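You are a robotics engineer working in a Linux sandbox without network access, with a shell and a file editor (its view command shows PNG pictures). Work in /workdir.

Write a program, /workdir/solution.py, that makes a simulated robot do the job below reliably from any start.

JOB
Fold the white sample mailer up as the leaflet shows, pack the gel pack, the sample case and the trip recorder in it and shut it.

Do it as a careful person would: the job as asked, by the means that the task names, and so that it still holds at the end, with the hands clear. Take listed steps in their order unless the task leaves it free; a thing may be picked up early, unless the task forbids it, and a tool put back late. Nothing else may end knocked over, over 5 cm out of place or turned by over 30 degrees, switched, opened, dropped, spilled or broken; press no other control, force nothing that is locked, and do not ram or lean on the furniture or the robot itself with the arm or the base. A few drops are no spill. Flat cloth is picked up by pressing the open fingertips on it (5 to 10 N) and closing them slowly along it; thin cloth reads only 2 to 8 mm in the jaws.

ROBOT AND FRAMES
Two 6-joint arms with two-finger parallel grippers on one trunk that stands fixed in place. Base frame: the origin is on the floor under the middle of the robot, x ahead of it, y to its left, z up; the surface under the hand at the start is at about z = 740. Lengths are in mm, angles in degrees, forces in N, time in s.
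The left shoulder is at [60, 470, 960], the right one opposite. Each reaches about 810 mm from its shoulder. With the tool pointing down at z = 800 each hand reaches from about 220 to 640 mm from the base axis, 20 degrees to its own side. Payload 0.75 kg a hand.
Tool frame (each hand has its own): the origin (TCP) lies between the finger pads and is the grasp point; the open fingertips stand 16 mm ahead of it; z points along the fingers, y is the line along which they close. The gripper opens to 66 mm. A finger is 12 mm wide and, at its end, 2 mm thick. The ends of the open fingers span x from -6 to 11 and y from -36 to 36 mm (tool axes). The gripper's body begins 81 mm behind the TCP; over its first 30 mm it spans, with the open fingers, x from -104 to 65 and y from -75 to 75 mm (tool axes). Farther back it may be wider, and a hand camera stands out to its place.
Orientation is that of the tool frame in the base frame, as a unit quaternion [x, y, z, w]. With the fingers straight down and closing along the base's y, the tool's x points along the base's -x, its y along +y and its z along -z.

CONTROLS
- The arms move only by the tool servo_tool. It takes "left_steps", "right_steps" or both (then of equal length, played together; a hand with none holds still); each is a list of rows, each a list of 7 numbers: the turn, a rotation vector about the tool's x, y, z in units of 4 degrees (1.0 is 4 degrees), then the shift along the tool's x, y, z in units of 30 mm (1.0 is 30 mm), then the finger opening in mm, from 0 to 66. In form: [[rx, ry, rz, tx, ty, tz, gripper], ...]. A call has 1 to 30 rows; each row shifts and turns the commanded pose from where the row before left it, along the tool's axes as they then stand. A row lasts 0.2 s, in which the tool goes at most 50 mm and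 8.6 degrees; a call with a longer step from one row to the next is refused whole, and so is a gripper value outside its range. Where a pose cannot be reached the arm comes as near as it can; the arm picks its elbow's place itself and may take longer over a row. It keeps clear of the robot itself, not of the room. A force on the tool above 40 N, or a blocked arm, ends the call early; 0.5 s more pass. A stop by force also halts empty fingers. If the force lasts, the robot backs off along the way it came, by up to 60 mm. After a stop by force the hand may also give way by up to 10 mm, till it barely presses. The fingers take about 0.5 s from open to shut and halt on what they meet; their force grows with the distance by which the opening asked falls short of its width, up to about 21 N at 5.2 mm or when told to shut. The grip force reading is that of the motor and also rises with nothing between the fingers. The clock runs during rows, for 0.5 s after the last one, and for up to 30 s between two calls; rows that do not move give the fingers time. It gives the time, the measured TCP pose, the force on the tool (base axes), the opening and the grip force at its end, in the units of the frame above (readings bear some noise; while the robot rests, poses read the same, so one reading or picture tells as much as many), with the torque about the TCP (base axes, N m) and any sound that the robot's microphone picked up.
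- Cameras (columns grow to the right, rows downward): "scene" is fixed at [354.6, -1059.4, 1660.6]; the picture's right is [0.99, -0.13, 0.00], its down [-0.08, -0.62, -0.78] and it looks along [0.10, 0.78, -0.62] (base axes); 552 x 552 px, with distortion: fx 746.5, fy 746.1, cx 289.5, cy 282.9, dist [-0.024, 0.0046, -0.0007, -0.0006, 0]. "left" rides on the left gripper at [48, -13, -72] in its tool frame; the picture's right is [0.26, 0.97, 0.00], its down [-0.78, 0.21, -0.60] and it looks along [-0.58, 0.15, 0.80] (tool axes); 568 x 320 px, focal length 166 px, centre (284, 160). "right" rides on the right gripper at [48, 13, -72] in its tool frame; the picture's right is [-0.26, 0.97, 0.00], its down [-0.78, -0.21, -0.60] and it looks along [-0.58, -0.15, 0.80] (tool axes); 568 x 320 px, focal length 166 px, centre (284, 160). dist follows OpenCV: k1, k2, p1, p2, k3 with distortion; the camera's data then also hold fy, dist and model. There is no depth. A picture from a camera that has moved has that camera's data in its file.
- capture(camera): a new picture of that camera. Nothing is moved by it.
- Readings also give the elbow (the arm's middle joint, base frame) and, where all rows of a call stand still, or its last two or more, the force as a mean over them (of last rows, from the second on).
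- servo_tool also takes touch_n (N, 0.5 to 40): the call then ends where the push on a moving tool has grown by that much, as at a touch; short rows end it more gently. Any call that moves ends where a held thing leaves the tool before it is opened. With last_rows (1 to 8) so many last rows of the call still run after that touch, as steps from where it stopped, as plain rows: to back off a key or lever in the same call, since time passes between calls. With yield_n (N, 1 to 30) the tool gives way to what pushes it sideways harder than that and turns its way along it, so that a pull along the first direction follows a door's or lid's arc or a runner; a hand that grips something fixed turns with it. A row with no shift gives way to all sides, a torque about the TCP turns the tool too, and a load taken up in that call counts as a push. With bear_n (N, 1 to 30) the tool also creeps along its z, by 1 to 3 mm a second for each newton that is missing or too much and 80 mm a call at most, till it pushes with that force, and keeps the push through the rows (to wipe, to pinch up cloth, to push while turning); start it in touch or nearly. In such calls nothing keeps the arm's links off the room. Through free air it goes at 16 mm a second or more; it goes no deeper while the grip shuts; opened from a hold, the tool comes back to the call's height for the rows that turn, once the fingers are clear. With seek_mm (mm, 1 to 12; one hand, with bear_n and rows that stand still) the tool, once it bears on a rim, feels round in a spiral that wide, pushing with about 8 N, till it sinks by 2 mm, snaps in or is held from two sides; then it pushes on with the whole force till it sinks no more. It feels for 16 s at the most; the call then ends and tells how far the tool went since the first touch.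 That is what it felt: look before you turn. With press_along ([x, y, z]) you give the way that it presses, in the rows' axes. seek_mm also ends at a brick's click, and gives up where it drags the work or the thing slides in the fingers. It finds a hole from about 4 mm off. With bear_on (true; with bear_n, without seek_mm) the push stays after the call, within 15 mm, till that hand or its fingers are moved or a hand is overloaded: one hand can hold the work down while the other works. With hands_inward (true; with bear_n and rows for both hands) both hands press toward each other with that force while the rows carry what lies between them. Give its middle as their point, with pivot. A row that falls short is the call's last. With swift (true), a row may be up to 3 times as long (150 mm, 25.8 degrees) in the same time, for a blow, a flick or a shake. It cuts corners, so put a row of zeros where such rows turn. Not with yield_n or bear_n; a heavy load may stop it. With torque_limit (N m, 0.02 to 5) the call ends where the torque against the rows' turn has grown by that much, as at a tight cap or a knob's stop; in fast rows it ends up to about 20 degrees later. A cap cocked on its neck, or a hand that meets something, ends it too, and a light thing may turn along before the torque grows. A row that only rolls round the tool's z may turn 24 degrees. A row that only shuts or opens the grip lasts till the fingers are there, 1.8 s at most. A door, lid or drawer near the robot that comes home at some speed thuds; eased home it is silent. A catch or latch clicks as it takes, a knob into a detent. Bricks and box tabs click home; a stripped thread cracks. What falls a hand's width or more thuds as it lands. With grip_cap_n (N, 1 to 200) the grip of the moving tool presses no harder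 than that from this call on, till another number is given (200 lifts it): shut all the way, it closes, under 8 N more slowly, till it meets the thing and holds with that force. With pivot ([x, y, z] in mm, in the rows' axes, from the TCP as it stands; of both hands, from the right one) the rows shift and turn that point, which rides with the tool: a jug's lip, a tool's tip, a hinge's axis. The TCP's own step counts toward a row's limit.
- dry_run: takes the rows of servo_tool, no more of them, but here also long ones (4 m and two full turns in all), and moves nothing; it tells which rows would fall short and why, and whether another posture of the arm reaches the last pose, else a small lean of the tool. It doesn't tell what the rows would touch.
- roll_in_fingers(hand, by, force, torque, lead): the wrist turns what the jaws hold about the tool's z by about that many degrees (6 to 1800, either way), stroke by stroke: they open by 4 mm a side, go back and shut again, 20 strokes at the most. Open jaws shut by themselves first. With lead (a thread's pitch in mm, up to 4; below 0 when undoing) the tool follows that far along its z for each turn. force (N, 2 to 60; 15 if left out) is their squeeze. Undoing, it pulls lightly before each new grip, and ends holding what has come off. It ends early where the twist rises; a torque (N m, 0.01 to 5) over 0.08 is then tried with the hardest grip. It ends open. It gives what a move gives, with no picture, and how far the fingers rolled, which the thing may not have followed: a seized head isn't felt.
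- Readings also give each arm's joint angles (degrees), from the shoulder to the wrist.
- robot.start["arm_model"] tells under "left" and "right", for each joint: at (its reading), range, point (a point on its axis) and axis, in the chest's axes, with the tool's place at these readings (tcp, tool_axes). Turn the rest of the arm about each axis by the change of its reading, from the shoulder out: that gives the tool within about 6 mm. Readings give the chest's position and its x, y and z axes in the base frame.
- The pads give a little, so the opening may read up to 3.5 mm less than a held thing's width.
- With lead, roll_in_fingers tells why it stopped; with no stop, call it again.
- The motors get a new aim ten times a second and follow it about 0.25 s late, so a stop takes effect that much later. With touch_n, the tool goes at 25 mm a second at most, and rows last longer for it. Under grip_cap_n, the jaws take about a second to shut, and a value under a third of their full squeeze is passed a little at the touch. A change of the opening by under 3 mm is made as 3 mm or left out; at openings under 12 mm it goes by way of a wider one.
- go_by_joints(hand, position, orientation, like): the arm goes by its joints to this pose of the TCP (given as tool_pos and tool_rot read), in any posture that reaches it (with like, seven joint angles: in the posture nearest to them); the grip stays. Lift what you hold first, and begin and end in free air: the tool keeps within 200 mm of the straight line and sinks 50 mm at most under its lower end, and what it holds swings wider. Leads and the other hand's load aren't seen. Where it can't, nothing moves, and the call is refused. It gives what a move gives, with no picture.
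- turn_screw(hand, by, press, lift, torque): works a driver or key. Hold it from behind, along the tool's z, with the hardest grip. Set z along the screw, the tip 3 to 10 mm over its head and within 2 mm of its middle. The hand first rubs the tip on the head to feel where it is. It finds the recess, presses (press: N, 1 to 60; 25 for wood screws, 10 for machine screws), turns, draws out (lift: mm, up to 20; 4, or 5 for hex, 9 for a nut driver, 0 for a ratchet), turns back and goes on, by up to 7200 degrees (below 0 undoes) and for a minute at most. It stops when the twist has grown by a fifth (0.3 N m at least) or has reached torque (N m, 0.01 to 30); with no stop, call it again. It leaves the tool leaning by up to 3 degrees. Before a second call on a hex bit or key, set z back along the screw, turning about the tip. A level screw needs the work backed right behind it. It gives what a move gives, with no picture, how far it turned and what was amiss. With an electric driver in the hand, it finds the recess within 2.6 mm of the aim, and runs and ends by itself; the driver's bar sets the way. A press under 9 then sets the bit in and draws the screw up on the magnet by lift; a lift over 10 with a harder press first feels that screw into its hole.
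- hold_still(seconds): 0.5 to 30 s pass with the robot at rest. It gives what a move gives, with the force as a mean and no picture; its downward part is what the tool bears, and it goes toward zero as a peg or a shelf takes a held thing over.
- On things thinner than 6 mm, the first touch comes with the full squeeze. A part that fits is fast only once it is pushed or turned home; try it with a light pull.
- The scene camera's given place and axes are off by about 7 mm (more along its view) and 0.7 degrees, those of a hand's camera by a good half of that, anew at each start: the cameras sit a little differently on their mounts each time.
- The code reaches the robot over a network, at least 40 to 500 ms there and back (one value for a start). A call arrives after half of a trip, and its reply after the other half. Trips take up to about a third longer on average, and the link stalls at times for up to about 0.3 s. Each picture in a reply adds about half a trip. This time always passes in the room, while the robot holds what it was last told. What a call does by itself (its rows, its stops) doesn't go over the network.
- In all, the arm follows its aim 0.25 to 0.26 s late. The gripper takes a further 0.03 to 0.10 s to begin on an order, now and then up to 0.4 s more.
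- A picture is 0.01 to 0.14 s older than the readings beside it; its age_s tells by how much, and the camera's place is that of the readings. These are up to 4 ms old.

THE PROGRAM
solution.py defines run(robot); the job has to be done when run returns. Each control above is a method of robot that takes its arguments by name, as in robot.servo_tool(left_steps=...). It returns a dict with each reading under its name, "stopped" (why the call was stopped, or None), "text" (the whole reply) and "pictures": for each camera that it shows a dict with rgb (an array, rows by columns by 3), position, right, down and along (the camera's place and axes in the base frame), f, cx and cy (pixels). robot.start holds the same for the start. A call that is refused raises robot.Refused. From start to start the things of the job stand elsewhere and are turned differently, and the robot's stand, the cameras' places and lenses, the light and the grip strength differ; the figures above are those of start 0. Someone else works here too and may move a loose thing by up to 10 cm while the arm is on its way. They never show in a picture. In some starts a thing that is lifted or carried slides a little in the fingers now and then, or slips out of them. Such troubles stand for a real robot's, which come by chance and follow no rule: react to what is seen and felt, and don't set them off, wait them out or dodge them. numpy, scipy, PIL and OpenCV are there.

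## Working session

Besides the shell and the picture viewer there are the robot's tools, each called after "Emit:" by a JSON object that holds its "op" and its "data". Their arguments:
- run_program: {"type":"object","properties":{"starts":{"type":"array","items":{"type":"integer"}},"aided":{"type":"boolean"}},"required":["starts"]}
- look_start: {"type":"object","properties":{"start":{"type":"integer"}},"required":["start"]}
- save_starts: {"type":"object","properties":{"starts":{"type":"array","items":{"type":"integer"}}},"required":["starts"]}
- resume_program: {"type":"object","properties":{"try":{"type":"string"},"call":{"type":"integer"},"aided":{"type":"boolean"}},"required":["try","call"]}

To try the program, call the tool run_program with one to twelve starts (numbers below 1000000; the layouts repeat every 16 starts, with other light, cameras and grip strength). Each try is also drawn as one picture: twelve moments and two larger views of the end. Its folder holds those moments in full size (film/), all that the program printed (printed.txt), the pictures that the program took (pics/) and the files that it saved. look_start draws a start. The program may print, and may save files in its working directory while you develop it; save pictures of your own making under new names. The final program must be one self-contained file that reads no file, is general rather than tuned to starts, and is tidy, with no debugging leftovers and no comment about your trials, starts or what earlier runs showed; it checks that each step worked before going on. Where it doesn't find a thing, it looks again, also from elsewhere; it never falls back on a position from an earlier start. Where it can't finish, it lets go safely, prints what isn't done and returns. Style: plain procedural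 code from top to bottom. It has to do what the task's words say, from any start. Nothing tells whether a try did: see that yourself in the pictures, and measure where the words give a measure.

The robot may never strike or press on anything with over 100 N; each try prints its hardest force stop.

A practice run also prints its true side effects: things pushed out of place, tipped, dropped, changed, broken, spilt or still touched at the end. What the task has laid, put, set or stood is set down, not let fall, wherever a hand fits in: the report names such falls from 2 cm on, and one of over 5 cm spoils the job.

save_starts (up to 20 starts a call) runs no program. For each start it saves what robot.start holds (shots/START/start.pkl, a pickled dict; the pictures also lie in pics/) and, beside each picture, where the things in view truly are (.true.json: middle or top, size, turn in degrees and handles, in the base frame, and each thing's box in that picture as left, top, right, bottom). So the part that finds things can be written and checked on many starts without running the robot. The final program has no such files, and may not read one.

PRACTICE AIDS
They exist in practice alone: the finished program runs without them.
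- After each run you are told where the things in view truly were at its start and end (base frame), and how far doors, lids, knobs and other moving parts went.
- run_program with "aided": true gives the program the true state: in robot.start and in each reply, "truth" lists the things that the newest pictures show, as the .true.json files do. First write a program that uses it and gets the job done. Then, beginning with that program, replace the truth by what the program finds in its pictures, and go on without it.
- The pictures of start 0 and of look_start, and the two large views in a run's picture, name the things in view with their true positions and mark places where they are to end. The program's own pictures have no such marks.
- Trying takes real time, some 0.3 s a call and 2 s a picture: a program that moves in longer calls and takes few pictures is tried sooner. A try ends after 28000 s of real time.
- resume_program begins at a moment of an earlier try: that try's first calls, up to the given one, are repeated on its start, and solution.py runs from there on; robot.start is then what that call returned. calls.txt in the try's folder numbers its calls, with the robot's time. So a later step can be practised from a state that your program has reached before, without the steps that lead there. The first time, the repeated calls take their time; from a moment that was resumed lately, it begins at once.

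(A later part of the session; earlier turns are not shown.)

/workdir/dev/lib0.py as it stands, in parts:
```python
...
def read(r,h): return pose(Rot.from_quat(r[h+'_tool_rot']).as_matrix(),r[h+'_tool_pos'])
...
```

View /workdir/v/ends.png

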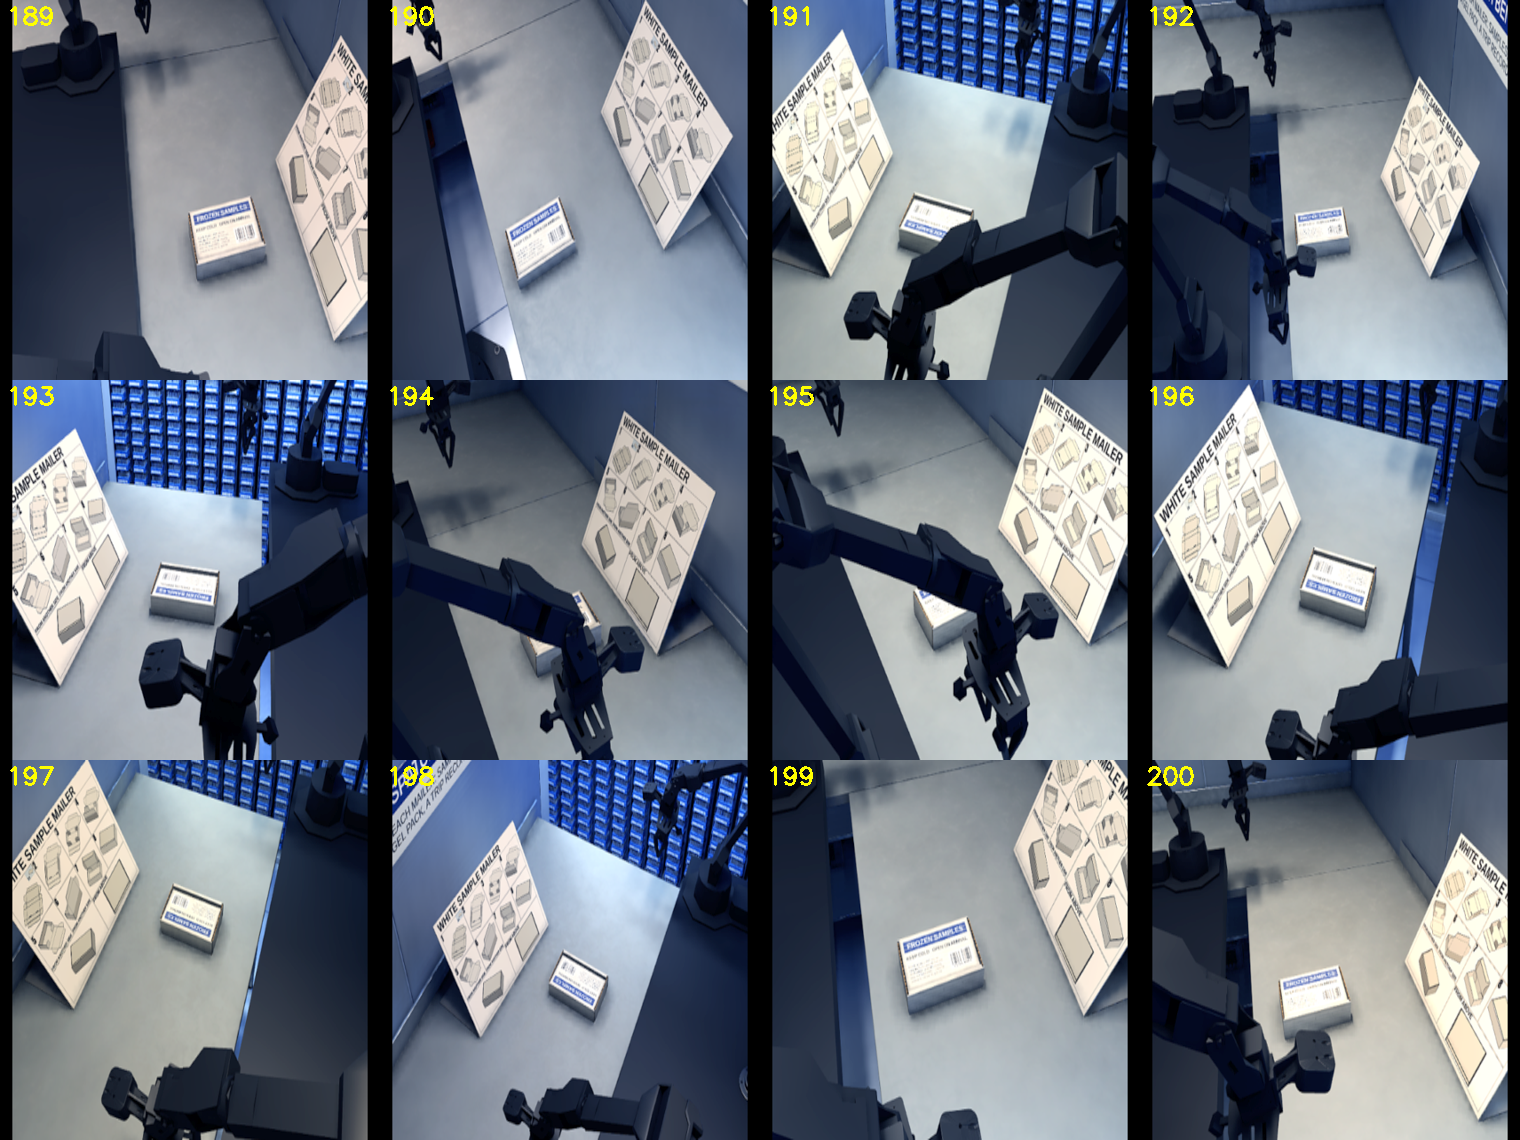

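```bash
cd /workdir && md5sum solution.py dev/final_093.py && wc -l solution.py && python3 -c "import ast;ast.parse(open('solution.py').read());print('ok')" && ls runs | tail -15 && ls runs/093_start194 && ls runs/093_start194/pics | grep png | tail -8 && ls runs/093_start194/film && cat runs/093_start194/printed.txt | tail -20
```

```text
10e7ee42cbae878d74a4f159ccc995a9  solution.py
10e7ee42cbae878d74a4f159ccc995a9  dev/final_093.py
2000 solution.py
ok
092_start186
092_start187
092_start188
093_start189
093_start190
093_start191
093_start192
093_start193
093_start194
093_start195
093_start196
093_start197
093_start198
093_start199
093_start200
calls.txt
film
film.png
pics
printed.txt
solution.py
463_right.png
472_right.png
477_right.png
480_right.png
505_right.png
507_right.png
518_right.png
520_right.png
00_0s.png
01_44s.png
02_92s.png
03_139s.png
04_202s.png
05_292s.png
06_461s.png
07_641s.png
08_799s.png
09_936s.png
10_1159s.png
11_1348s.png
The mailer is folded, packed and shut.
```

```bash
cd /workdir && grep -n -i -E "open\(|truth|pickle|imwrite|\.save|debug|TODO|start [0-9]" solution.py | head -20; grep -n "print(" solution.py
```

```text
1943:            print(f'Beginning a step again because {trouble}.')
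1995:        print('The mailer is folded, packed and shut.')
1997:        print(f'Given up because {trouble}. Not done: {", ".join(undone)}.')
```

```bash
cd /workdir && python3 -c "
from PIL import Image
import glob
a=Image.open('runs/093_start194/film/11_1348s.png').convert('RGB')
ps=sorted(glob.glob('runs/093_start194/pics/*.png'))[-4:]
print(ps,a.size)
W=Image.new('RGB',(max(a.size[0],1136),a.size[1]+640),'white')
W.paste(a,(0,0))
for i,p in enumerate(ps):
    W.paste(Image.open(p).convert('RGB').resize((568,320)),((i%2)*568,a.size[1]+(i//2)*320))
W.save('v/end194.png')
"
```

```text
['runs/093_start194/pics/505_right.png', 'runs/093_start194/pics/507_right.png', 'runs/093_start194/pics/518_right.png', 'runs/093_start194/pics/520_right.png'] (640, 400)
```

View /workdir/runs/093_start194/film.png

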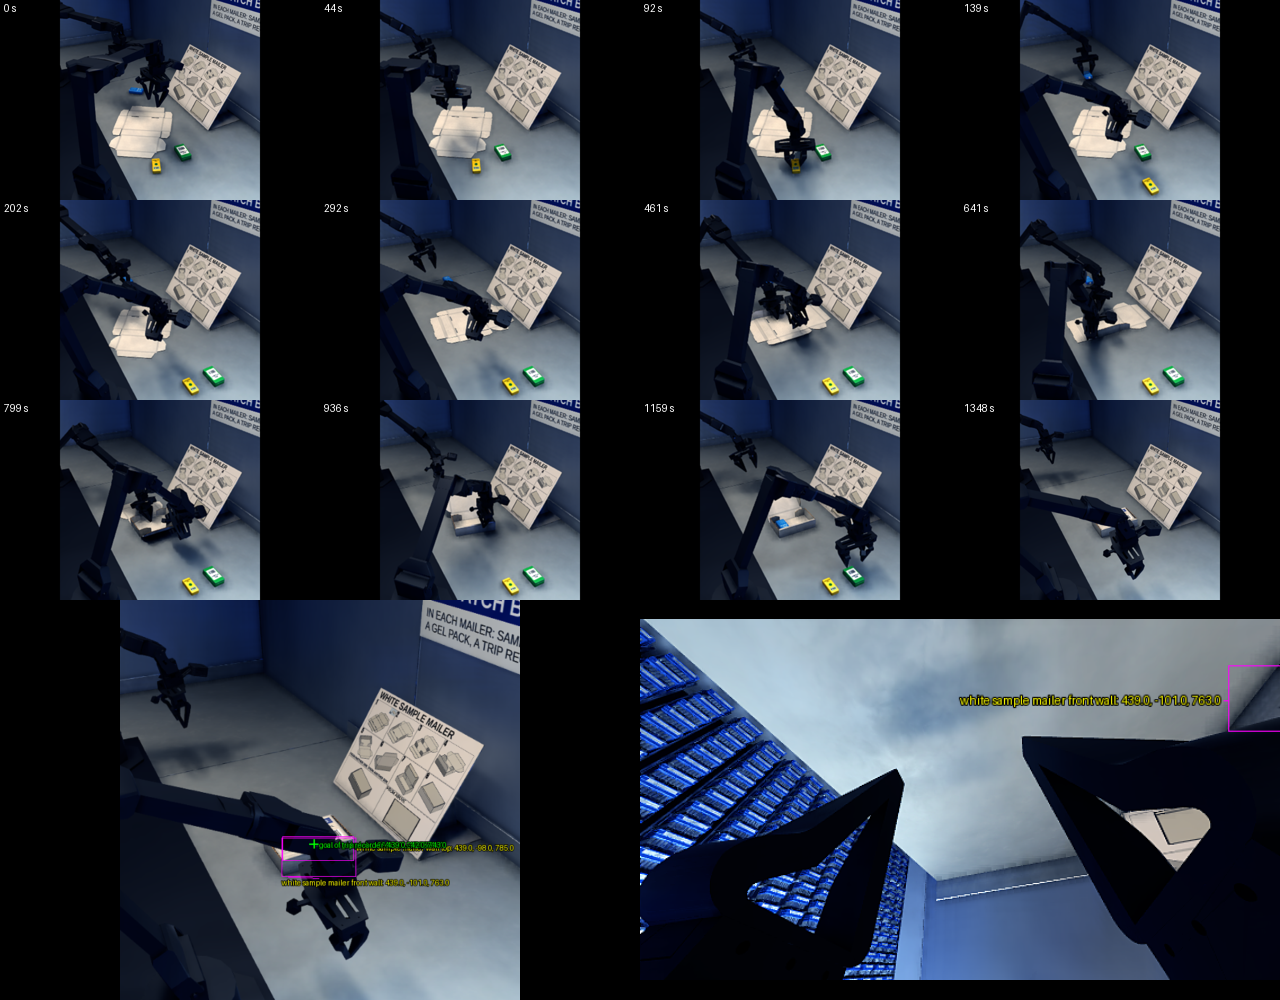

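View /workdir/v/end194.png

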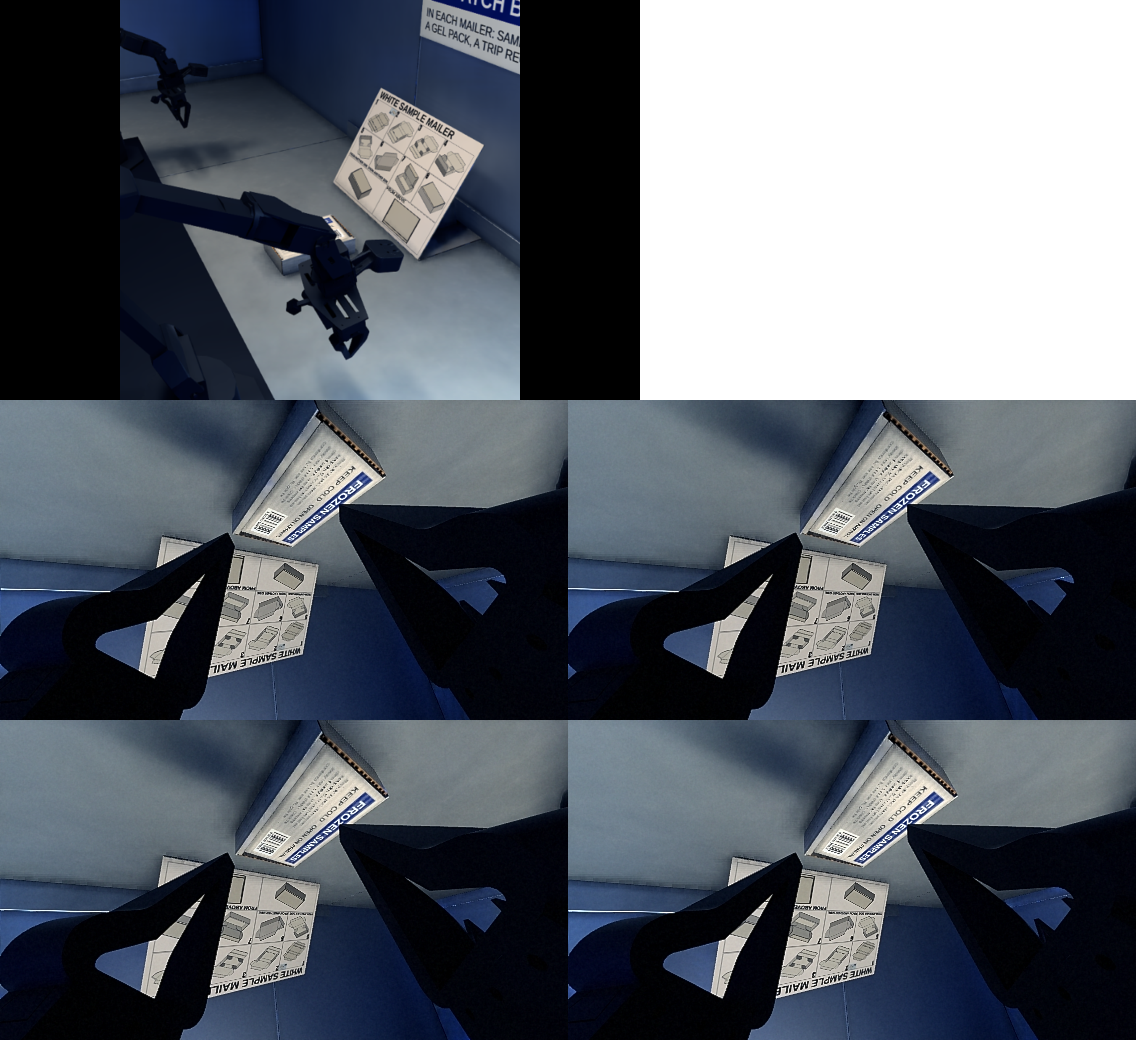

